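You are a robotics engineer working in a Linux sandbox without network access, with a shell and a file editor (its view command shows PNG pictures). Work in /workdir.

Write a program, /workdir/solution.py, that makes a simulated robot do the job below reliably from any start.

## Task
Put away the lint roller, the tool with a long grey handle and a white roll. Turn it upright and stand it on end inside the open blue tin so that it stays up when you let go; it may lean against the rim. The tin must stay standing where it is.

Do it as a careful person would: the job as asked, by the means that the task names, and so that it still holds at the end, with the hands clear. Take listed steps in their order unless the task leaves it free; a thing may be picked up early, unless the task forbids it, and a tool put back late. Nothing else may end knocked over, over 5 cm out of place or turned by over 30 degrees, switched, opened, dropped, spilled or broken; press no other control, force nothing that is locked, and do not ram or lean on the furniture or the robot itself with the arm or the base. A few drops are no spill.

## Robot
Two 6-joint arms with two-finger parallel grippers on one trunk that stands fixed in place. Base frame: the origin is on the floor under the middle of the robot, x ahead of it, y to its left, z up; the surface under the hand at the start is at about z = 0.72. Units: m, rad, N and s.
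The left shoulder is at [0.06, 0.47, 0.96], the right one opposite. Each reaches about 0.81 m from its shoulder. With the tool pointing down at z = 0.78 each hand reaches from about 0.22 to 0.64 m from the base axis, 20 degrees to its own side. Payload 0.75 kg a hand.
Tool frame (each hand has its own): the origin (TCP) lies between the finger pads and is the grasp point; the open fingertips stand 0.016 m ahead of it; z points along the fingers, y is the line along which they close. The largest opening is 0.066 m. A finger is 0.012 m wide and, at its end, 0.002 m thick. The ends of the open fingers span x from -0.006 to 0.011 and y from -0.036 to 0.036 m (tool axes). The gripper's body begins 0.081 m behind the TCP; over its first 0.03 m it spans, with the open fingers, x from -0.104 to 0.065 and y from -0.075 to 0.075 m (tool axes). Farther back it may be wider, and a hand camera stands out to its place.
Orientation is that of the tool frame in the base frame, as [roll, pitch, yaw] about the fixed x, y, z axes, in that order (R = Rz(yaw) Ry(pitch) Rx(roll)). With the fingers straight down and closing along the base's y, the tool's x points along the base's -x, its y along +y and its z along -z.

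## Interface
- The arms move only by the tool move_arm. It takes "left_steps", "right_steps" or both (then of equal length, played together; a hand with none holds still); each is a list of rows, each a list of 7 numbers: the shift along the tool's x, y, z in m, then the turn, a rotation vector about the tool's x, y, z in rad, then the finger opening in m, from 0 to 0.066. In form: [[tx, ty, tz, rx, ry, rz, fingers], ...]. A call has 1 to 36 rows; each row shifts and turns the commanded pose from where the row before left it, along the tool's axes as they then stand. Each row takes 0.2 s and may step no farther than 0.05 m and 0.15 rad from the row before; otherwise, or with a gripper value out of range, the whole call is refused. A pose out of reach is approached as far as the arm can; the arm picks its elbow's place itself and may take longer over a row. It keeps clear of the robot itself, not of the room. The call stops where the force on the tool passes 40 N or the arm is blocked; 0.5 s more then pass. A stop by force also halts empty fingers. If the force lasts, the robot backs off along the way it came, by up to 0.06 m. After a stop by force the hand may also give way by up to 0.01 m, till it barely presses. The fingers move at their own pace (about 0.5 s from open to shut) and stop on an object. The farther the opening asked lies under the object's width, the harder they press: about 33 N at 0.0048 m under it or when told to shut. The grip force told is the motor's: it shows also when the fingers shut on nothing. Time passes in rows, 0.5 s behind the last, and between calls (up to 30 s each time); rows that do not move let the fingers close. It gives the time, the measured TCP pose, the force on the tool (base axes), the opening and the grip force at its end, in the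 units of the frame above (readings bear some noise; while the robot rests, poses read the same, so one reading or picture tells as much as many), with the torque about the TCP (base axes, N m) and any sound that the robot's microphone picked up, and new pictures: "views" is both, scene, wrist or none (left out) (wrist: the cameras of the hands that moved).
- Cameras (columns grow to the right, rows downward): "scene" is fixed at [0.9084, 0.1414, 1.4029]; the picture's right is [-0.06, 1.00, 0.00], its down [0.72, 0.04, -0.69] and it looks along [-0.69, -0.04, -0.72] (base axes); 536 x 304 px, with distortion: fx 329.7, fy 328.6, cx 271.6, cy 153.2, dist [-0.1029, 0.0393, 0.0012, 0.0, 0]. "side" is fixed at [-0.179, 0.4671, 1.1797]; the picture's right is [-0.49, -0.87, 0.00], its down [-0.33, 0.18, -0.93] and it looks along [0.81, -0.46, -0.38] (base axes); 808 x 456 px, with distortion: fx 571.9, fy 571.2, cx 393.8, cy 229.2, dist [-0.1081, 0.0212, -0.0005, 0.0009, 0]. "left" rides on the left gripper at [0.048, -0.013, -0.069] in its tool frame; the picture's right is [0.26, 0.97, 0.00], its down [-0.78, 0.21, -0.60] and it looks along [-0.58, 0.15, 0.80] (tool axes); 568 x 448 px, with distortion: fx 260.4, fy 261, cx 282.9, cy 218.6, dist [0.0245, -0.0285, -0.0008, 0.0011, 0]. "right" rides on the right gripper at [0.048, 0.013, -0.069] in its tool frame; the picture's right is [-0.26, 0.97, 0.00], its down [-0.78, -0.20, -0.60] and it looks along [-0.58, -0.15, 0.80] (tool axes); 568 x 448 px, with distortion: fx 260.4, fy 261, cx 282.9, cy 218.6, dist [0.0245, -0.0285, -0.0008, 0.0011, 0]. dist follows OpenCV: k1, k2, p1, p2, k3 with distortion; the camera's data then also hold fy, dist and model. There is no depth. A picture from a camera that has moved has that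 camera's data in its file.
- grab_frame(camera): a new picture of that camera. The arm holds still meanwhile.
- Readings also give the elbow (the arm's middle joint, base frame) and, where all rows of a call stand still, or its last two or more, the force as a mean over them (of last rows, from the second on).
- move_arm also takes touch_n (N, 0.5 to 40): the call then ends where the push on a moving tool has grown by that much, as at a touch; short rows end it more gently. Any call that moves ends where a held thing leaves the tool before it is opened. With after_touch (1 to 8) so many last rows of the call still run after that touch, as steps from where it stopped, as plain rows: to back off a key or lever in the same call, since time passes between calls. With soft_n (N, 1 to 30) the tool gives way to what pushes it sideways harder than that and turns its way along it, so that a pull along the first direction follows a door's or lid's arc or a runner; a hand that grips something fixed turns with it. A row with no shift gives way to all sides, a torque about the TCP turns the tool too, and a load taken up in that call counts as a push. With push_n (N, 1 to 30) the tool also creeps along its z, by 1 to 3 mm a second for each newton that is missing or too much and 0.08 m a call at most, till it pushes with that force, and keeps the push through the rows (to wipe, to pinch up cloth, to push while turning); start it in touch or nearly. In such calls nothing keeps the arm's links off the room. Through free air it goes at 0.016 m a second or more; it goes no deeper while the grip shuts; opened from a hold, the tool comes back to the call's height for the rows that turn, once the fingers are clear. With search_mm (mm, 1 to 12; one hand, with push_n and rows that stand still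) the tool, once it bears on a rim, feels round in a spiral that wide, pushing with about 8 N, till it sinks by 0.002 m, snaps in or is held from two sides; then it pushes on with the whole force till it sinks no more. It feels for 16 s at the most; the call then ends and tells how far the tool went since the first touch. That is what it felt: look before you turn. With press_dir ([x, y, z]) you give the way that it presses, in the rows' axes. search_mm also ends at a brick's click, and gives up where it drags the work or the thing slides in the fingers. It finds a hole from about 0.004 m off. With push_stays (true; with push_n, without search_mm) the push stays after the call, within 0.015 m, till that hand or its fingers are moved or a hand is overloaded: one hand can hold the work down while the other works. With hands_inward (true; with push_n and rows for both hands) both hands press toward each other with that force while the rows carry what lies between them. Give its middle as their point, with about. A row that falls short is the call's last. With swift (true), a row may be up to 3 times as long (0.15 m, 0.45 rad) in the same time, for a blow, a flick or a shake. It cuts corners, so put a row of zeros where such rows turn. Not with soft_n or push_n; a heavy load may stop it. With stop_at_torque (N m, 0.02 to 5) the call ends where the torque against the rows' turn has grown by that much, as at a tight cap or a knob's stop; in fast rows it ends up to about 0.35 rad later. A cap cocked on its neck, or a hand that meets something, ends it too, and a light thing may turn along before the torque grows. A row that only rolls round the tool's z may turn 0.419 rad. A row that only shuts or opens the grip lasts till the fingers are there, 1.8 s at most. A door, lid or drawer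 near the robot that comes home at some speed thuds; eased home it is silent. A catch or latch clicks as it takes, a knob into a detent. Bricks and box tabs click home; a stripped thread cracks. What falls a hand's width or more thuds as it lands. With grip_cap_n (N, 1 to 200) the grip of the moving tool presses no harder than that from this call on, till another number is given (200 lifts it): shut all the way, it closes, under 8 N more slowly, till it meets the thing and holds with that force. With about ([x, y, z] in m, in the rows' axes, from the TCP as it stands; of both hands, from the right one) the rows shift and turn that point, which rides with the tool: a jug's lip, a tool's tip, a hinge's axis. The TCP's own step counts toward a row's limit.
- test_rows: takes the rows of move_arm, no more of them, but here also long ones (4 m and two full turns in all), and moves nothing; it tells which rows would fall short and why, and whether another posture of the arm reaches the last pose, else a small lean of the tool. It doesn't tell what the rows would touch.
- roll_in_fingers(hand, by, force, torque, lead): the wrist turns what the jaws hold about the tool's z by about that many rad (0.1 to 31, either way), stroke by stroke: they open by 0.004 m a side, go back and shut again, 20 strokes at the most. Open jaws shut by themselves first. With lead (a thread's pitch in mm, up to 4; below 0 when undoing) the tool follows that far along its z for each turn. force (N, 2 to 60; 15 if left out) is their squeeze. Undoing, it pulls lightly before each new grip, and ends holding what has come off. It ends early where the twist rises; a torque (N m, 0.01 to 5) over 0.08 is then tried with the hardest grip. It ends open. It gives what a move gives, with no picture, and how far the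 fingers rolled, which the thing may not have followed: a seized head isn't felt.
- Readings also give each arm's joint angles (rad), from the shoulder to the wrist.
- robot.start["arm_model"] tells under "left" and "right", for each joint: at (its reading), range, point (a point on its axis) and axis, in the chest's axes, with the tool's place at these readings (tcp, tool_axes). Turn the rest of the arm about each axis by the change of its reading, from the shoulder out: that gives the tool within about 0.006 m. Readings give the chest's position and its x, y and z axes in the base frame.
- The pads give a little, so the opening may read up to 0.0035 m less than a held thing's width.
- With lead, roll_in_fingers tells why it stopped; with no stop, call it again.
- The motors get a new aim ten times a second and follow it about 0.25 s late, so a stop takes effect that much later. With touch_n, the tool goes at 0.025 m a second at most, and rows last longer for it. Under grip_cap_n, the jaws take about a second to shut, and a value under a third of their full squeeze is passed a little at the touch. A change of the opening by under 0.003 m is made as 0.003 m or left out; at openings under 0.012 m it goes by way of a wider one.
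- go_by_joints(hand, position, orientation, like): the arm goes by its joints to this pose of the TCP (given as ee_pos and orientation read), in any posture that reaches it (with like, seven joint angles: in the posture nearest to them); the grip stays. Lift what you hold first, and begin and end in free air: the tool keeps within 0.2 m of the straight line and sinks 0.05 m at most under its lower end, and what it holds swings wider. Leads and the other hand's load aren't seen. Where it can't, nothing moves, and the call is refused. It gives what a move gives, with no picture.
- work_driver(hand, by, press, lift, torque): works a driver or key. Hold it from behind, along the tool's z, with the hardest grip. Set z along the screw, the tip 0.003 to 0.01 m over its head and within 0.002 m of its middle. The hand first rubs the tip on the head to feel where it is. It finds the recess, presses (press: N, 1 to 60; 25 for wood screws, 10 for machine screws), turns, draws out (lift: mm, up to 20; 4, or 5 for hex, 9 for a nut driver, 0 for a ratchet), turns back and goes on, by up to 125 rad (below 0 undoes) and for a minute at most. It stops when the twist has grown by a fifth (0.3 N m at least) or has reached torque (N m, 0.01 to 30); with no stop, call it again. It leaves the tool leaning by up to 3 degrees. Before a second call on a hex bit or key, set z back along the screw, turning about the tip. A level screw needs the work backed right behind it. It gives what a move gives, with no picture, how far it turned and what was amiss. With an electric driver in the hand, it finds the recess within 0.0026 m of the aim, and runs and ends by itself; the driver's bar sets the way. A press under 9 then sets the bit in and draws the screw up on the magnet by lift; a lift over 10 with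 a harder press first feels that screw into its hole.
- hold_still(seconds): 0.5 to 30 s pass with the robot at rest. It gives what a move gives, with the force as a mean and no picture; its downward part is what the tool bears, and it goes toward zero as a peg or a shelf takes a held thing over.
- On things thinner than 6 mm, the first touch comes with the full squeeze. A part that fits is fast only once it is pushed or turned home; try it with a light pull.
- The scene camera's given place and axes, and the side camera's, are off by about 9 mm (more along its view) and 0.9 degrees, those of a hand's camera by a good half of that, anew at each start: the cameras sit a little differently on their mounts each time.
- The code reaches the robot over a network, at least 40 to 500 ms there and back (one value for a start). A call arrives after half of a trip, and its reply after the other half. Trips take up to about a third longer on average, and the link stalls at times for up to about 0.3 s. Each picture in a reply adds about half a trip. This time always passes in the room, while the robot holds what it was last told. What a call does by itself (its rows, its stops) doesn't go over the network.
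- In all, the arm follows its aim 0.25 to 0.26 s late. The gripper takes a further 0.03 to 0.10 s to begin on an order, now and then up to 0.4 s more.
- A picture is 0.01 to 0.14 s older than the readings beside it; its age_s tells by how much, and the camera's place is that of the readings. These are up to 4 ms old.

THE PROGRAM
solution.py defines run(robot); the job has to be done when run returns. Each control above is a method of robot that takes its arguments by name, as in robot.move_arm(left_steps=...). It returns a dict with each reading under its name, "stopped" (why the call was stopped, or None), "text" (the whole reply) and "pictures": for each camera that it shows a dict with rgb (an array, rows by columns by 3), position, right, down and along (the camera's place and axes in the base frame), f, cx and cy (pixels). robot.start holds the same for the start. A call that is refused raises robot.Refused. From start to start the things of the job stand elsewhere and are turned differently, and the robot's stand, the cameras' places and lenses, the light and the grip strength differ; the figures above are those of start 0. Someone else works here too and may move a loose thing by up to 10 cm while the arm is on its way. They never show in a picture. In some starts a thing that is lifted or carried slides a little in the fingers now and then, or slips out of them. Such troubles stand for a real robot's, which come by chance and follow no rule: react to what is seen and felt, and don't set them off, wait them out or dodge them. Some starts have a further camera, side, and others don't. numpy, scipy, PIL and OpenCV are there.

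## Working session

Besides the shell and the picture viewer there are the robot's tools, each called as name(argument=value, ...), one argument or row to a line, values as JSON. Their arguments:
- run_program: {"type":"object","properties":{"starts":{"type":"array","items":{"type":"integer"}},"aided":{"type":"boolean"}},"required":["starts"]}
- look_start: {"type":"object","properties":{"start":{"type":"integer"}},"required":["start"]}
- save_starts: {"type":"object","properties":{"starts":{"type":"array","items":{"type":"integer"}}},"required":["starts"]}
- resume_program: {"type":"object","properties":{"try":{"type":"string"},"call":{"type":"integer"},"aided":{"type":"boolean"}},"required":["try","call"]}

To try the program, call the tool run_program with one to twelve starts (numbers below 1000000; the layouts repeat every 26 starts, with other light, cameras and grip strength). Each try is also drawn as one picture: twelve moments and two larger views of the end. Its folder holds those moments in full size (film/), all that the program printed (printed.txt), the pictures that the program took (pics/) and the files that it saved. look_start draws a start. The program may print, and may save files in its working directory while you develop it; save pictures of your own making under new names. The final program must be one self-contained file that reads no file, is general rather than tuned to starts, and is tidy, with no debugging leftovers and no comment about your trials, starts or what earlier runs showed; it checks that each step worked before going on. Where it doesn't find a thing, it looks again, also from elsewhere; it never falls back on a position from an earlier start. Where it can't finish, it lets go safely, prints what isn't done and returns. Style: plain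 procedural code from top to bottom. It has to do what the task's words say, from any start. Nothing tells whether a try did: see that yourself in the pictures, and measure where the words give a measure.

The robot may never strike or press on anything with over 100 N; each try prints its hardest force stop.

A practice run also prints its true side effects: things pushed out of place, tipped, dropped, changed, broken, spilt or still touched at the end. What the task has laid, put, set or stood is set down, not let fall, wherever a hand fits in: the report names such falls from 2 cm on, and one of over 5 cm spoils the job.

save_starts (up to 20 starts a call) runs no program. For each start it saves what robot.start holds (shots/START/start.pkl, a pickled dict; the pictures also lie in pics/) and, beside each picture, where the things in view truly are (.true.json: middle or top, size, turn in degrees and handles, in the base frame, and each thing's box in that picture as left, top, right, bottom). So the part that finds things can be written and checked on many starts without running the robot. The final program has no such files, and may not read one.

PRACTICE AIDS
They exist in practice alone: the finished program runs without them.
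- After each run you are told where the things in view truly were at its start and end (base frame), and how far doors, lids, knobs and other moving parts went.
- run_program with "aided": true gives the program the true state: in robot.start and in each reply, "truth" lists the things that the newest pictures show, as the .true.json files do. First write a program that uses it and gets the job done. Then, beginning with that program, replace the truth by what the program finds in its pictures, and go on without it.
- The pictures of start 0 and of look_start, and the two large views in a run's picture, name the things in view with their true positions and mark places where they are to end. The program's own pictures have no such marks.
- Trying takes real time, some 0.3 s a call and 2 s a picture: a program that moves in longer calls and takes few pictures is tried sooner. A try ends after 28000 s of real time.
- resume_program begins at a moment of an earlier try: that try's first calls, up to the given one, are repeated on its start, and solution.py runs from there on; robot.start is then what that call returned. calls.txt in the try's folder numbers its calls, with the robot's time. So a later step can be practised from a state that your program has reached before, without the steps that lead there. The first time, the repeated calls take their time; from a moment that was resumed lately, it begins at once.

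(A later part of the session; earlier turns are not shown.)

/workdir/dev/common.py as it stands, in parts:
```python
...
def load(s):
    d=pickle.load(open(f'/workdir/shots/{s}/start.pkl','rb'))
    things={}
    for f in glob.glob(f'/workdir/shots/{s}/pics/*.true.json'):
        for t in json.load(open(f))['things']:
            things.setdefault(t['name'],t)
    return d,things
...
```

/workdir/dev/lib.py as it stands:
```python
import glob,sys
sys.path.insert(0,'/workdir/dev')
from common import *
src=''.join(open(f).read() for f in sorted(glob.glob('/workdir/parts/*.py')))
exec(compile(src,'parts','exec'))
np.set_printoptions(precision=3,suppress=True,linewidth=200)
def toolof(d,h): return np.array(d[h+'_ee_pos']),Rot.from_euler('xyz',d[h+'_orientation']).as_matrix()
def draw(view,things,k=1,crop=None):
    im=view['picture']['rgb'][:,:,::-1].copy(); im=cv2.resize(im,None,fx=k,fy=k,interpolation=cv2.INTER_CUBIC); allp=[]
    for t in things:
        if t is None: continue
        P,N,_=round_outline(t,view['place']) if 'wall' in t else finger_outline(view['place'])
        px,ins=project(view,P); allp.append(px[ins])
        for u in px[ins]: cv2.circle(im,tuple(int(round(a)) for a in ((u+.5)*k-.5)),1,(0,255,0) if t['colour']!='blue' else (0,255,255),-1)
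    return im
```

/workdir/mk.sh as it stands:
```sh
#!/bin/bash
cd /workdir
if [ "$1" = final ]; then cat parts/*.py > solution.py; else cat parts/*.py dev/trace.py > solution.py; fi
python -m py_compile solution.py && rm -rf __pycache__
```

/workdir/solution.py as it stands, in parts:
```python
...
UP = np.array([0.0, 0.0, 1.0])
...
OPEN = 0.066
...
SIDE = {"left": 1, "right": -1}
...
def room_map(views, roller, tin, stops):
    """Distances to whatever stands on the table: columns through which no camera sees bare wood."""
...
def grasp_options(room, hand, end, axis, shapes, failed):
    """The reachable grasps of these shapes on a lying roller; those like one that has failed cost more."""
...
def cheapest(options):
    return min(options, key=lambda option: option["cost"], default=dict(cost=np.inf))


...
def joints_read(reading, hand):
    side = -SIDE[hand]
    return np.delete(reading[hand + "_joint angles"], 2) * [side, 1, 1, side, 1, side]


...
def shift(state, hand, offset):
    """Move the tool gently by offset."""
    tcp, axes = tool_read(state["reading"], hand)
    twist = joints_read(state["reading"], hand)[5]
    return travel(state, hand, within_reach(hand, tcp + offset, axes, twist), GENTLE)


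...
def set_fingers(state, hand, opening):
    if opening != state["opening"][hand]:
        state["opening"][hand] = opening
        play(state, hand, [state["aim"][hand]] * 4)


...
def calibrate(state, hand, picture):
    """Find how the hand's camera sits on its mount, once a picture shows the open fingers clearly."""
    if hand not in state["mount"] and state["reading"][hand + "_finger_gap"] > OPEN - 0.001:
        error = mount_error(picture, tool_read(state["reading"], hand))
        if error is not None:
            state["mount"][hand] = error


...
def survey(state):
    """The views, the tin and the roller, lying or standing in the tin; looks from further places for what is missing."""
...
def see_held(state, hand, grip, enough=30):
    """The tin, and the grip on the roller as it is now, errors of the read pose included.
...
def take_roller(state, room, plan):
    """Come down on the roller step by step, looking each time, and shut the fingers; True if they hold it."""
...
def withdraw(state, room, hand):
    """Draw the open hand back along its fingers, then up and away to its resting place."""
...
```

View /workdir/runs/013_start1031/film.png

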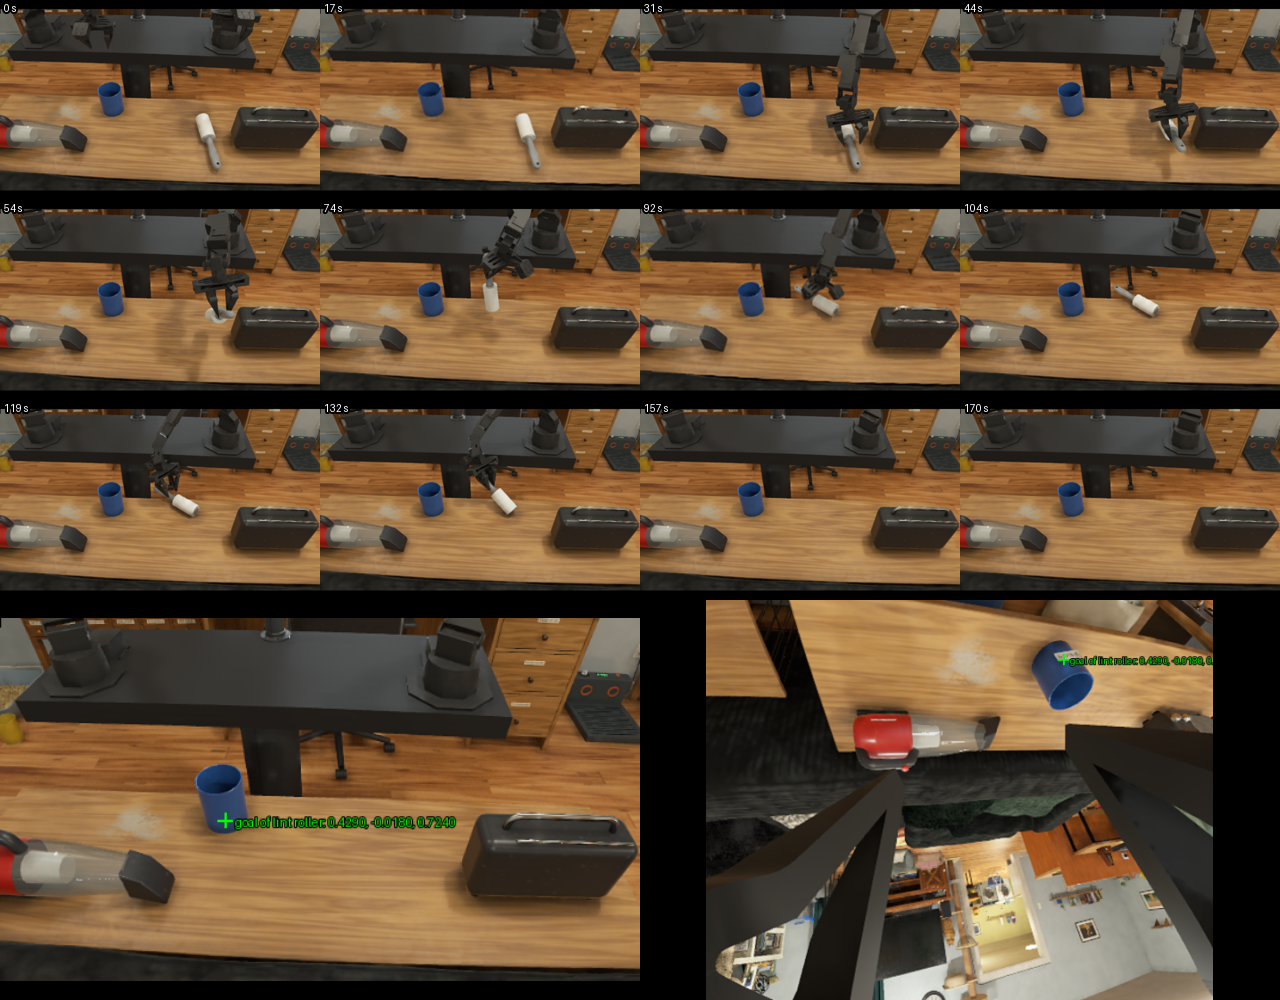

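```bash
cd /workdir && python dev/brief.py runs/0{09,10,11,13}_* | awk '{$1=$1};1' | python -c "
import sys,re
rows=[];cur=None
for l in sys.stdin:
    l=l.strip()
    if l.startswith('=='): name=l.split('/')[-1]; cur=None
    elif l.startswith('plan'): m=re.search(r'shape \[(.*?)\] side (\S+)',l); plan=[round(float(x),3) for x in m[1].split()],m[2]; cur=None; errs=[]
    elif ' lying ' in l and 'None' not in l: errs.append(float(re.findall(r'\[(.*?)\]',l)[1].split()[2]))
    elif ' shut ' in l: w=l.split(); cur=[float(w[3]),name,plan,w[2],'dz %.1f'%(errs[-1]-sum(errs)/len(errs)),[]]; rows.append(cur)
    elif 'held slant' in l and cur: w=l.split(); cur[-1].append(w[3]+'/'+w[-1])
    elif 'STOP' in l and cur: cur[-1].append('SLIP'+l.split()[5])
for r in sorted(rows): print(*r[:-1],' '.join(r[-1][:5]))
"; python - <<'E'
import json
d=json.load(open('/workdir/shots/17/pics/000_scene.true.json'))
print(json.dumps(d)[:2500])
E
```

```text
21.4 013_start1031 ([0.14, 26.002, 1.0], '0') 0.0217 dz 1.9 56/26 SLIP11
21.6 013_start1031 ([0.14, -20.001, -1.0], '10') 0.0251 dz 0.8 8/28 29/49 30/49 56/77 56/76
22.8 011_start23 ([0.14, 26.002, 1.0], '0') 0.0216 dz 0.5 26/0 27/91 27/90 27/90 27/90
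23.4 013_start1026 ([0.14, -20.001, 1.0], '-10') 0.0241 dz 1.2 3/25 9/31 29/53 29/54
23.9 011_start24 ([0.14, 26.002, 1.0], '0') 0.0179 dz 0.4 27/54 25/87 24/87 24/91 24/90
24.8 011_start34 ([0.14, 26.002, 1.0], '0') 0.0164 dz 0.6 23/79 24/90 24/90 24/90 24/90
24.8 013_start1026 ([0.155, 26.002, 1.0], '0') 0.0244 dz 0.4 27/18 27/90 27/91 27/90 27/90
24.9 011_start34 ([0.14, 0.0, -1.0], '0') 0.0177 dz -0.6 -0/72 -0/72 1/72
25.2 010_start7 ([0.14, 0.0, 1.0], '10') 0.0216 dz 0.2 21/24 22/95 23/94 23/92 22/93
26.0 011_start31 ([0.14, 8.001, 1.0], '0') 0.0217 dz -0.1 15/9 31/99 29/84 24/86 24/90
26.0 011_start31 ([0.14, 26.002, 1.0], '-10') 0.022 dz -0.7 SLIP10
26.0 013_start31 ([0.14, 26.002, 1.0], '0') 0.0218 dz -0.3 26/5 28/92 28/89 28/90 28/90
26.2 011_start31 ([0.14, 26.002, 1.0], '0') 0.0208 dz 0.5 22/1 24/12 24/12
26.8 010_start16 ([0.155, 16.001, 1.0], '0') 0.0245 dz 1.3 21/18 17/87 17/90 17/89 17/90
26.9 009_start17 ([0.14, -20.001, -1.0], '10') 0.0245 dz 0.1 4/22 4/22 9/28 8/28
27.2 009_start17 ([0.14, 26.002, 1.0], '0') 0.0218 dz 0.7 29/18 30/90 30/90 30/90 30/89
27.6 010_start18 ([0.14, 26.002, 1.0], '0') 0.0226 dz 0.5 35/9 39/93 39/89 39/89
28.7 010_start13 ([0.14, 26.002, 1.0], '30') 0.0179 dz 0.1 26/125 27/88 27/90 27/91 27/91
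29.1 010_start21 ([0.14, 16.001, 1.0], '0') 0.0216 dz 0.3 17/3 25/101 26/95 25/95 26/96
32.1 010_start20 ([0.14, 8.001, 1.0], '0') 0.0219 dz -0.2 5/0 8/93 8/90 9/89 9/90
32.1 011_start29 ([0.14, 26.002, 1.0], '10') 0.0224 dz 0.7 25/1 27/93 27/90 27/90 27/90
32.2 009_start12 ([0.14, -20.001, -1.0], '-10') 0.0243 dz 1.0 -14/9 2/31 2/32
32.3 009_start12 ([0.14, -20.001, 1.0], '-10') 0.024 dz 0.1 SLIP11
32.5 011_start30 ([0.14, 16.001, 1.0], '10') 0.0223 dz -0.4 17/0 16/90 16/90 16/91 16/90
32.6 009_start12 ([0.155, 26.002, 1.0], '0') 0.0245 dz 0.7 27/15 30/92 30/90 30/89 30/89
32.6 009_start8 ([0.14, 0.0, 1.0], '-10') 0.0227 dz 0.4 -1/0 -0/93 -0/93 -0/89 -0/93
32.6 013_start1015 ([0.14, 8.001, 1.0], '0') 0.0218 dz 0.2 10/1 6/86 6/90 6/90 6/90
32.6 013_start1027 ([0.14, 26.002, 1.0], '0') 0.0188 dz 0.6 25/37 27/92 27/90 27/90 27/90
32.7 011_start36 ([0.14, -20.001, -1.0], '10') 0.0223 dz 0.5 -4/62 SLIP6
32.7 013_start1039 ([0.14, 8.001, 1.0], '20') 0.0226 dz -0.0 7/0 9/94 9/93 9/92 9/93
32.8 011_start36 ([0.14, 26.002, 1.0], '30') 0.022 dz 0.7 SLIP11
32.8 011_start36 ([0.155, 16.001, 1.0], '30') 0.0229 dz 0.5 15/34 36/98 36/89 36/90 36/91
32.9 011_start14 ([0.14, 26.002, 1.0], '0') 0.0229 dz 0.1 25/1 28/94 28/90 28/90 29/90
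32.9 011_start38 ([0.155, 26.002, 1.0], '0') 0.0238 dz -1.0 25/15 22/89 22/91 23/92 24/91
33.0 009_start1 ([0.14, 8.001, 1.0], '0') 0.022 dz 0.2 9/0 6/86 6/89 6/89 6/90
33.0 009_start25 ([0.14, 26.002, 1.0], '0') 0.0176 dz 0.1 23/55 26/91 26/89 25/90 26/89
33.0 010_start14 ([0.14, 26.002, 1.0], '10') 0.0226 dz 0.5 34/9 33/89 33/90 33/91 33/90
33.0 010_start9 ([0.14, 16.001, 1.0], '0') 0.0223 dz 0.6 15/0 14/88 14/89 14/90 14/90
33.0 011_start26 ([0.07, 0.0, -1.0], '0') 0.0481 dz -0.1 -1/36 3/32 3/32
33.0 013_start1024 ([0.14, 26.002, 1.0], '30') 0.022 dz 0.4 23/0 25/91 24/91 24/92 23/92
33.1 010_start14 ([0.14, 26.002, 1.0], '0') 0.0237 dz -1.0 20/1 SLIP10
33.1 011_start26 ([0.14, 26.002, 1.0], '0') 0.0186 dz 1.1 28/37 27/90 27/89 28/89 27/89
33.1 011_start28 ([0.155, 26.002, 1.0], '-10') 0.026 dz 0.6 48/20 47/89 48/90 48/90 49/90
33.1 011_start32 ([0.14, 8.001, 1.0], '-10') 0.0227 dz 0.1 7/0 38/122 39/91 39/90 39/90
33.1 013_start1023 ([0.14, 8.001, 1.0], '0') 0.0207 dz 0.3 6/37 6/93 6/92 6/92 6/93
33.1 013_start36 ([0.14, 8.001, 1.0], '10') 0.017 dz -0.4 7/63 6/90 6/90 7/90 6/90
33.2 011_start38 ([0.14, -20.001, 1.0], '-10') 0.024 dz 0.7 -22/0 -16/23 -16/23
33.2 013_start1010 ([0.14, 0.0, 1.0], '-30') 0.0248 dz 0.5 -1/1 0/92 0/91 0/91 0/91
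33.2 013_start1035 ([0.14, 16.001, 1.0], '0') 0.0175 dz 0.9 13/54 15/92 15/92 16/92 15/93
33.3 010_start11 ([0.14, 16.001, 1.0], '0') 0.0215 dz 0.6 17/0 14/87 14/89 14/90 15/90
33.4 010_start19 ([0.14, 26.002, 1.0], '0') 0.0215 dz -0.3 50/25 50/25 52/96 53/93 53/93
33.4 010_start22 ([0.14, 8.001, 1.0], '-20') 0.0232 dz 0.9 4/1 8/96 8/89 8/90 8/90
33.5 013_start1033 ([0.14, 26.002, 1.0], '0') 0.0215 dz -0.1 22/1 25/93 26/90 26/89 26/90
33.6 009_start2 ([0.14, 8.001, 1.0], '0') 0.0216 dz -0.6 7/0 9/91 8/89 8/90 9/90
33.6 010_start15 ([0.14, 26.002, 1.0], '-10') 0.022 dz 1.0 25/0 24/89 24/90 24/89 24/90
{"time_s": 0.0, "things": [{"name": "lint roller", "centre": [0.582, 0.365, 0.746], "size": [0.217, 0.051, 0.051], "yaw": -169.0, "tilt": 0, "foot_top_z": [0.72, 0.771], "handles": [[0.638, 0.376, 0.746]], "box": [338, 146, 421, 173]}, {"name": "tin pegs", "top": [0.429, -0.018, 0.724], "size": [0.063, 0.063], "yaw": -74.0}, {"name": "pegs tin", "centre": [0.429, -0.018, 0.775], "size": [0.09, 0.09, 0.11], "yaw": -74.0, "tilt": 0, "foot_top_z": [0.72, 0.83], "box": [242, 205, 288, 270]}, {"name": "radio tuning knob", "centre": [0.511, 0.478, 0.776], "handles": [[0.51, 0.478, 0.776]], "moves": "turns", "axis": [1.0, 0.02, 0.0], "pivot": [0.519, 0.478, 0.776], "now": 0.0, "shut_open": [0.0, 270.0], "box": [363, 121, 370, 131]}, {"name": "radio volume knob", "centre": [0.51, 0.525, 0.776], "handles": [[0.509, 0.525, 0.776]], "moves": "turns", "axis": [1.0, 0.02, 0.0], "pivot": [0.518, 0.525, 0.776], "now": 0.0, "shut_open": [0.0, 270.0], "box": [367, 113, 371, 122]}, {"name": "radio", "centre": [0.56, 0.578, 0.816], "size": [0.26, 0.086, 0.192], "yaw": -89.0, "tilt": 0, "foot_top_z": [0.72, 0.912], "handles": [[0.56, 0.578, 0.904]], "box": [366, 65, 416, 150]}, {"name": "hand vacuum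 power button", "centre": [0.624, -0.35, 0.872], "handles": [[0.624, -0.35, 0.874]], "moves": "slides", "axis": [0.0, -0.02, -1.0], "now": -0.0, "shut_open": [0.0, 0.002]}]}
```

```bash
cd /workdir && ./mk.sh; cat >> solution.py <<'E'

def _job(robot):
    start = robot.start
    state = dict(robot=robot, reading=start, mount={}, stops=0, opening={hand: OPEN for hand in SIDE},
                 aim={hand: joints_read(start, hand) for hand in SIDE}, fixed=['scene'])
    for hand in SIDE: calibrate(state, hand, start["pictures"][hand])
    hand='left'
    for slant in (26,-20,0):
      for station in (0.14,0.134,0.128,0.122):
        if slant<0 and station<0.125: continue
        views,tin,roller=survey(state)
        room=room_map(views,roller,tin,0)
        plan=cheapest(grasp_options(room,hand,roller['place'],roller['axes'][:,2],[(station,np.radians(slant),1)],[]))
        if plan['cost']>60: print(slant,station,'no plan',plan['cost']); continue
        plan['roller']=roller
        if take_roller(state,room,plan):
            gap=state['reading']['left_finger_gap']
            shift(state,hand,0.04*UP)
            g=see_held(state,hand,plan['grip'])[1]
            out=[]; z0=0.76
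            for cap in (None,27,22,18,15,12,10,8):
                if cap:
                    state['reading']=robot.move_arm(left_steps=[[0,0,0,0,0,0,0]]*8,grip_cap_n=cap); robot.grab_frame(camera='scene')
                z=robot.truth['lint roller']['foot_top_z'][0]
                out.append('%.0f:%.0f'%(state['reading']['left_grip_force'],1000*(z-z0)))
                if z<z0-0.025: break
            print(slant,station,'gap',gap,'st',g and round(float(-g[0]@g[1]),3),'roll',robot.truth['lint roller']['tilt'],*out)
            shift(state,hand,-0.04*UP)
            state['reading']=robot.move_arm(left_steps=[[0,0,0,0,0,0,0]]*2,grip_cap_n=200)
        else: print(slant,station,'not taken')
        set_fingers(state,hand,plan['opening'])
        withdraw(state,room,hand)
_run=_job
E
```

```text
(no output)
```

run_program(
  starts=[14,30,1015,1023],
  aided=true,
)

```text
start 14: the program ran to its end; ended at 600 s after 437 calls; force stops 0; side effects: none; picture: runs/014_start14/film.png
truly, at the start (base frame, m): lint roller middle [0.473, 0.271, 0.746], turned 50.0 degrees; tin pegs top [0.53, 0.015, 0.724], turned -159.0 degrees; radio tuning knob middle [0.549, 0.451, 0.776], turned to 0.0 degrees (shut 0.0, open 270.0); radio volume knob middle [0.547, 0.498, 0.776], turned to 0.0 degrees (shut 0.0, open 270.0); radio middle [0.596, 0.552, 0.816], turned -87.0 degrees; pegs tin middle [0.53, 0.015, 0.775], turned -159.0 degrees
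truly, at the end (base frame, m): lint roller middle [0.531, 0.234, 0.746], turned 55.0 degrees; tin pegs top [0.53, 0.015, 0.724], turned -159.0 degrees
truly, parts that move: radio tuning knob turns from 0 (shut) to 270 (open) degrees: 0 at the start, 0 to 0 on the way, 0 at the end; radio volume knob turns from 0 (shut) to 270 (open) degrees: 0 at the start, 0 to 0 on the way, 0 at the end
26 0.14 gap 0.0218 st 0.13 roll 9 33:-23 33:-23 20:-23 20:-23 17:-23 14:-23 10:-24 10:-24
26 0.134 gap 0.0229 st 0.135 roll 22 33:0 34:-1 20:-19 20:-20 16:-41
26 0.128 gap 0.0252 st 0.121 roll 18 33:-1 33:-2 20:-3 20:-3 16:-32
26 0.122 gap 0.0255 st 0.126 roll 23 33:-7 33:-7 21:-9 21:-10 16:-22 13:-40
-20 0.14 gap 0.0237 st 0.141 roll 17 33:-4 33:-5 20:-5 20:-5 16:-41
-20 0.134 gap 0.0234 st 0.137 roll 18 33:-6 33:-7 20:-41
-20 0.128 gap 0.0213 st 0.129 roll 18 33:-42
0 0.14 gap 0.0218 st 0.141 roll 18 33:0 33:0 20:-3 20:-3 16:-40
0 0.134 gap 0.0211 st 0.136 roll 16 33:-1 34:-1 20:-1 20:-2 16:-1 14:-35
0 0.128 gap 0.0203 st 0.131 roll 4 33:-6 33:-6 21:-5 20:-6 17:-6 14:-6 10:-6 10:-6
0 0.122 gap 0.0229 st 0.125 roll 24 33:0 34:0 20:0 20:0 17:0 12:-40

start 30: the program ran to its end; ended at 445 s after 305 calls; force stops 0; side effects: none; picture: runs/014_start30/film.png
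truly, at the start (base frame, m): lint roller middle [0.524, 0.254, 0.746], turned 98.0 degrees; tin pegs top [0.4, -0.005, 0.724], turned 87.0 degrees; radio tuning knob middle [0.458, 0.488, 0.776], turned to 0.0 degrees (shut 0.0, open 270.0); radio volume knob middle [0.456, 0.535, 0.776], turned to 0.0 degrees (shut 0.0, open 270.0); pegs tin middle [0.4, -0.005, 0.775], turned 87.0 degrees; radio middle [0.504, 0.59, 0.816], turned -87.0 degrees; hand vacuum power button middle [0.613, -0.335, 0.872], slid to -0.0 (shut 0.0, open 0.002); hand vacuum middle [0.609, -0.254, 0.796], turned -87.0 degrees
truly, at the end (base frame, m): lint roller middle [0.565, 0.241, 0.746], turned 99.0 degrees
truly, parts that move: radio tuning knob turns from 0 (shut) to 270 (open) degrees: 0 at the start, 0 to 0 on the way, 0 at the end; radio volume knob turns from 0 (shut) to 270 (open) degrees: 0 at the start, 0 to 0 on the way, 0 at the end; hand vacuum power button slides from 0 (shut) to 2 (open) mm: -0 at the start, -0 to -0 on the way, -0 at the end
The roller is not where it was; looking for it again.
26 0.14 not taken
26 0.134 no plan inf
26 0.128 no plan inf
26 0.122 no plan inf
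-20 0.14 gap 0.0218 st 0.138 roll 24 33:-14 33:-14 20:-47
-20 0.134 gap 0.0208 st 0.129 roll 21 33:-14 33:-13 20:-29
-20 0.128 gap 0.0204 st 0.132 roll 29 33:-14 33:-14 21:-13 20:-13 17:-13 14:-13 9:-48
0 0.14 gap 0.0189 st 0.134 roll 38 33:-19 33:-19 20:-30
0 0.134 gap 0.0185 st 0.133 roll 41 33:-11 33:-11 20:-11 20:-11 17:-11 14:-10 10:-23 10:-23
0 0.128 gap 0.0193 st 0.121 roll 40 33:-17 33:-17 20:-17 20:-17 16:-16 12:-50
0 0.122 gap 0.0229 st 0.112 roll 42 33:-15 33:-15 20:-15 20:-15 17:-15 14:-16 10:-50

start 1015: the program ran to its end; ended at 484 s after 321 calls; force stops 0; side effects: none; picture: runs/014_start1015/film.png
truly, at the start (base frame, m): lint roller middle [0.435, 0.211, 0.746], turned -34.0 degrees; pegs tin middle [0.573, -0.023, 0.775], turned -115.0 degrees; radio tuning knob middle [0.46, 0.444, 0.776], turned to 0.0 degrees (shut 0.0, open 270.0); radio volume knob middle [0.455, 0.491, 0.776], turned to 0.0 degrees (shut 0.0, open 270.0); hand vacuum power button middle [0.648, -0.372, 0.872], slid to -0.0 (shut 0.0, open 0.002); radio middle [0.501, 0.548, 0.816], turned -84.0 degrees; hand vacuum middle [0.64, -0.292, 0.796], turned -84.0 degrees
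truly, at the end (base frame, m): lint roller middle [0.467, 0.163, 0.746], turned -26.0 degrees; radio tuning knob middle [0.46, 0.444, 0.776], turned to 0.0 degrees (shut 0.0, open 270.0)
truly, parts that move: radio tuning knob turns from 0 (shut) to 270 (open) degrees: 0 at the start, 0 to 0 on the way, 0 at the end; radio volume knob turns from 0 (shut) to 270 (open) degrees: 0 at the start, 0 to 0 on the way, 0 at the end; hand vacuum power button slides from 0 (shut) to 2 (open) mm: -0 at the start, -0 to -0 on the way, -0 at the end
26 0.14 no plan inf
26 0.134 no plan inf
26 0.128 no plan inf
26 0.122 no plan inf
-20 0.14 gap 0.0221 st 0.14 roll 19 32:2 33:2 20:2 20:1 16:-42
-20 0.134 gap 0.0213 st 0.133 roll 3 33:-1 33:-1 21:-2 20:-2 17:-2 13:-4 10:-5 10:-6
-20 0.128 gap 0.0216 st 0.129 roll 23 33:-2 33:-2 19:-41
0 0.14 gap 0.0221 st 0.14 roll 8 33:3 33:3 20:3 20:4 17:5 14:-13 10:-13 10:-13
0 0.134 gap 0.0211 st 0.135 roll 3 33:1 33:1 20:3 20:3 17:4 14:4 11:-1 11:-1
0 0.128 gap 0.0216 st 0.129 roll 24 33:1 33:1 20:2 20:2 15:-41
0 0.122 gap 0.0252 st 0.121 roll 27 33:2 33:2 20:3 20:3 16:5 12:-42

start 1023: the program ran to its end; ended at 649 s after 435 calls; force stops 0; side effects: none; picture: runs/014_start1023/film.png
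truly, at the start (base frame, m): lint roller middle [0.482, 0.274, 0.746], turned 134.0 degrees; radio tuning knob middle [0.595, 0.439, 0.776], turned to 0.0 degrees (shut 0.0, open 270.0); radio volume knob middle [0.599, 0.486, 0.776], turned to 0.0 degrees (shut 0.0, open 270.0); radio middle [0.655, 0.533, 0.816], turned -95.0 degrees; pegs tin middle [0.533, -0.078, 0.775], turned 89.0 degrees
truly, at the end (base frame, m): lint roller middle [0.508, 0.23, 0.746], turned 129.0 degrees; hand vacuum power button middle [0.563, -0.441, 0.872], slid to -0.0 (shut 0.0, open 0.002)
truly, parts that move: radio tuning knob turns from 0 (shut) to 270 (open) degrees: 0 at the start, 0 to 0 on the way, 0 at the end; radio volume knob turns from 0 (shut) to 270 (open) degrees: 0 at the start, 0 to 0 on the way, 0 at the end; hand vacuum power button slides from 0 (shut) to 2 (open) mm: -0 at the start, -0 to -0 on the way, -0 at the end
26 0.14 gap 0.0218 st 0.153 roll 5 33:1 33:1 20:-2 20:-2 17:-5 14:-6 10:-9 10:-10
26 0.134 gap 0.0224 st 0.146 roll 100 33:-13 33:-13 19:-44
26 0.128 gap 0.0218 st 0.138 roll 101 33:-6 33:-6 21:-6 20:-6 17:-6 12:-44
26 0.122 gap 0.0246 st 0.132 roll 102 34:-45
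-20 0.14 gap 0.0195 st 0.149 roll 94 33:-12 33:-12 18:-42
-20 0.134 gap 0.0168 st 0.142 roll 90 33:-40
-20 0.128 gap 0.0162 st 0.135 roll 83 33:0 33:0 20:0 20:0 16:0 12:-43
0 0.14 gap 0.0167 st 0.148 roll 84 32:-3 33:-3 18:-34
0 0.134 gap 0.0154 st 0.142 roll 89 34:-4 33:-4 20:-3 20:-3 17:-16 13:-18 11:-19 10:-19
0 0.128 gap 0.0167 st 0.138 roll 88 33:-9 33:-9 20:-7 20:-7 17:-7 14:-8 10:-7 10:-7
0 0.122 gap 0.02 st 0.133 roll 85 33:-2 33:-3 20:-3 20:-4 16:-42
```

```bash
cd /workdir && cp -r parts dev/parts_v3 && cat dev/t_plan.py && cd dev && (python t_plan.py 0 13 > /tmp/a.txt & python t_plan.py 13 26 > /tmp/b.txt; wait); cat /tmp/a.txt /tmp/b.txt | cut -c1-220 > /tmp/before.txt; cat /tmp/before.txt
```

```text
from lib import *
import time,pickle
ims=[]
for s in range(int(sys.argv[1]),int(sys.argv[2])):
    d,t=load(s)
    views=[fixed_view(d['pictures'][c]) for c in ('scene','side') if (c!='side' or len(sys.argv)<4)]
    for h in ('left','right'):
        m=mount_error(d['pictures'][h],toolof(d,h))
        views.append(hand_view(d['pictures'][h],toolof(d,h),np.zeros(6) if m is None else m))
    views,tin,rol=fit_found(views,[search_tin(views),search_lying_roller(views)])
    t0=time.time(); room=room_map(views,rol,tin,0); t1=time.time(); p=make_plan(room,rol,[]); t2=time.time()
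    if p['cost']<np.inf:
        h=p['hand']; q=grasp_posture(p,rol,np.zeros(6),0); pose=arm_pose(h,q)[:2]
        lay=None if p['direct'] else best_laying(room,h,p['grip'],laying_places(room))
        low=raised(h,q,0.06); far=raised(h,standing_posture(room,h,p['grip'],CARRY_HEIGHT,0),0) if p['direct'] else joints_for(h,lay['pose'][0]+HOVER*UP,lay['pose'][1])
        t3=time.time(); w=waypoint(room,h,low,far,p['grip']); t4=time.time()
        path=np.vstack([np.linspace(low,w,20),np.linspace(w,far,20)]); B=[roller_balls(*held_pose(arm_pose(h,j),p['grip'])) for j in path]
        print(s,h[0],'cost %.1f'%p['cost'],'st %.3f sl %.0f fl %d side %.0f'%(p['shape'][0],np.degrees(p['shape'][1]),p['shape'][2],np.degrees(p['sideways'])),'q',q[3:],'str %.3f clr %.3f'%(np.linalg.norm(wrist_from_shoulder(h,*pose)),clearance(room,arm_balls(h,q))),'stand',np.round(standing_cost(room,h,p['grip']),2),'path rol %.3f arm %.3f top %.2f over %.2f'%(min(clearance(room,b) for b in B),min(clearance(room,arm_balls(h,j)) for j in path),max(b[:,2].min() for b in B)-.72,room['near_side']-min(b[2,0] for b in B)),lay and (round(lay['cost'],1),lay['end']),'%.1f %.1fs'%(t2-t1,t4-t3))
    else: print(s,'NO PLAN')
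0 l cost 2.1 st 0.140 sl 16 fl 1 side -10 q [-0.301  1.234 -0.362] str 0.542 clr 0.041 stand [0.84 0.  ] path rol 0.040 arm 0.065 top 0.26 over -0.01 None 0.3 0.1s
1 l cost 2.3 st 0.140 sl 8 fl 1 side 0 q [0.011 0.516 3.096] str 0.400 clr 0.045 stand [1.99 0.05] path rol 0.030 arm 0.105 top 0.20 over 0.01 None 0.3 0.1s
2 l cost 4.6 st 0.140 sl 0 fl 1 side -10 q [ 0.139  0.468 -1.982] str 0.386 clr 0.028 stand [2.78 0.05] path rol 0.031 arm 0.028 top 0.22 over -0.00 None 0.3 0.1s
3 l cost 1.6 st 0.140 sl 26 fl 1 side 10 q [0.354 0.673 2.01 ] str 0.548 clr 0.032 stand [0.11 0.  ] path rol 0.029 arm 0.048 top 0.18 over -0.00 None 0.2 0.1s
4 l cost 2.0 st 0.140 sl 16 fl 1 side 10 q [0.347 1.14  0.629] str 0.541 clr 0.041 stand [0.84 0.  ] path rol 0.036 arm 0.093 top 0.23 over -0.00 None 0.3 0.1s
5 l cost 1.1 st 0.140 sl 26 fl 1 side 0 q [0.724 0.714 1.187] str 0.422 clr 0.024 stand [0.32 0.  ] path rol 0.039 arm 0.047 top 0.25 over 0.01 None 0.3 0.1s
6 l cost 3.0 st 0.140 sl 8 fl 1 side 0 q [-0.054  1.276 -0.346] str 0.560 clr 0.039 stand [1.99 0.05] path rol 0.040 arm 0.067 top 0.26 over -0.01 None 0.3 0.1s
7 l cost 5.2 st 0.140 sl 0 fl 1 side 10 q [0.171 1.109 0.393] str 0.570 clr 0.041 stand [2.78 0.05] path rol 0.036 arm 0.101 top 0.22 over -0.00 None 0.2 0.1s
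8 l cost 8.5 st 0.140 sl 0 fl -1 side -10 q [0.013 0.99  1.486] str 0.565 clr 0.041 stand [1.53 0.  ] path rol 0.044 arm 0.054 top 0.09 over -0.00 (np.float64(0.6), array([0.467, 0.296, 0.745])) 1.7 0.1s
9 l cost 1.7 st 0.140 sl 16 fl 1 side 0 q [0.09  1.317 0.291] str 0.542 clr 0.044 stand [1.37 0.05] path rol 0.033 arm 0.104 top 0.21 over -0.01 None 0.3 0.1s
10 r cost 6.7 st 0.140 sl 26 fl 1 side 30 q [0.488 0.493 1.49 ] str 0.562 clr 0.030 stand [0. 0.] path rol 0.033 arm 0.053 top 0.18 over -0.00 None 0.2 0.1s
11 l cost 1.7 st 0.140 sl 16 fl 1 side 0 q [0.06  0.502 2.986] str 0.452 clr 0.044 stand [1.27 0.  ] path rol 0.027 arm 0.102 top 0.18 over -0.00 None 0.3 0.1s
12 l cost 9.8 st 0.140 sl -20 fl 1 side -10 q [ 0.332  0.675 -1.272] str 0.523 clr 0.042 stand [ inf 0.16] path rol 0.050 arm 0.083 top 0.09 over 0.03 (np.float64(4.8), array([0.579, 0.146, 0.745])) 0.6 0.1s
13 l cost 0.6 st 0.140 sl 26 fl 1 side 0 q [0.638 0.715 1.591] str 0.484 clr 0.042 stand [0.33 0.  ] path rol 0.035 arm 0.081 top 0.22 over 0.01 None 0.3 0.1s
14 l cost 0.6 st 0.140 sl 26 fl 1 side 0 q [0.619 0.823 1.137] str 0.444 clr 0.036 stand [0.32 0.  ] path rol 0.038 arm 0.067 top 0.24 over 0.01 None 0.3 0.1s
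15 l cost 1.1 st 0.140 sl 26 fl 1 side -10 q [0.717 0.702 1.868] str 0.472 clr 0.040 stand [0.11 0.  ] path rol 0.028 arm 0.100 top 0.21 over -0.00 None 0.3 0.1s
16 l cost 2.9 st 0.140 sl 26 fl 1 side 10 q [-0.465  0.397 -2.75 ] str 0.479 clr 0.036 stand [0.33 0.  ] path rol 0.034 arm 0.055 top 0.23 over -0.00 None 0.3 0.1s
17 l cost 7.0 st 0.140 sl 0 fl 1 side 10 q [ 0.172  1.274 -0.462] str 0.574 clr 0.017 stand [2.78 0.05] path rol 0.039 arm 0.009 top 0.26 over -0.00 None 0.2 0.1s
18 l cost 0.6 st 0.140 sl 26 fl 1 side 0 q [0.571 0.895 0.936] str 0.435 clr 0.043 stand [0.32 0.  ] path rol 0.035 arm 0.092 top 0.23 over -0.00 None 0.3 0.1s
19 l cost 0.9 st 0.140 sl 26 fl 1 side 0 q [0.657 0.519 1.792] str 0.446 clr 0.043 stand [0.32 0.  ] path rol 0.032 arm 0.083 top 0.23 over 0.01 None 0.3 0.1s
20 l cost 2.0 st 0.140 sl 8 fl 1 side 0 q [0.061 0.586 2.841] str 0.424 clr 0.045 stand [1.99 0.05] path rol 0.028 arm 0.086 top 0.19 over 0.01 None 0.3 0.1s
21 l cost 2.9 st 0.140 sl 16 fl 1 side 0 q [0.069 0.598 2.944] str 0.486 clr 0.044 stand [2.92 0.05] path rol 0.030 arm 0.069 top 0.18 over 0.02 None 0.2 0.1s
22 l cost 5.3 st 0.140 sl 8 fl 1 side -20 q [-0.364  0.95  -0.851] str 0.566 clr 0.037 stand [1.3 0. ] path rol 0.009 arm 0.067 top 0.33 over 0.01 None 0.2 0.1s
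23 l cost 0.6 st 0.140 sl 26 fl 1 side 0 q [-0.621  0.713 -1.609] str 0.483 clr 0.043 stand [0.32 0.  ] path rol 0.035 arm 0.054 top 0.22 over -0.00 None 0.3 0.1s
24 l cost 1.1 st 0.155 sl 16 fl 1 side 0 q [-0.073  0.565 -2.935] str 0.469 clr 0.045 stand [0.52 0.  ] path rol 0.030 arm 0.094 top 0.23 over 0.01 None 0.3 0.1s
25 l cost 51.7 st 0.140 sl 0 fl -1 side 0 q [0.013 0.809 1.585] str 0.459 clr 0.043 stand [105.98   0.05] path rol 0.036 arm 0.046 top 0.09 over -0.00 (np.float64(89.3), array([0.502, 0.004, 0.745])) 1.8 0.1s
```

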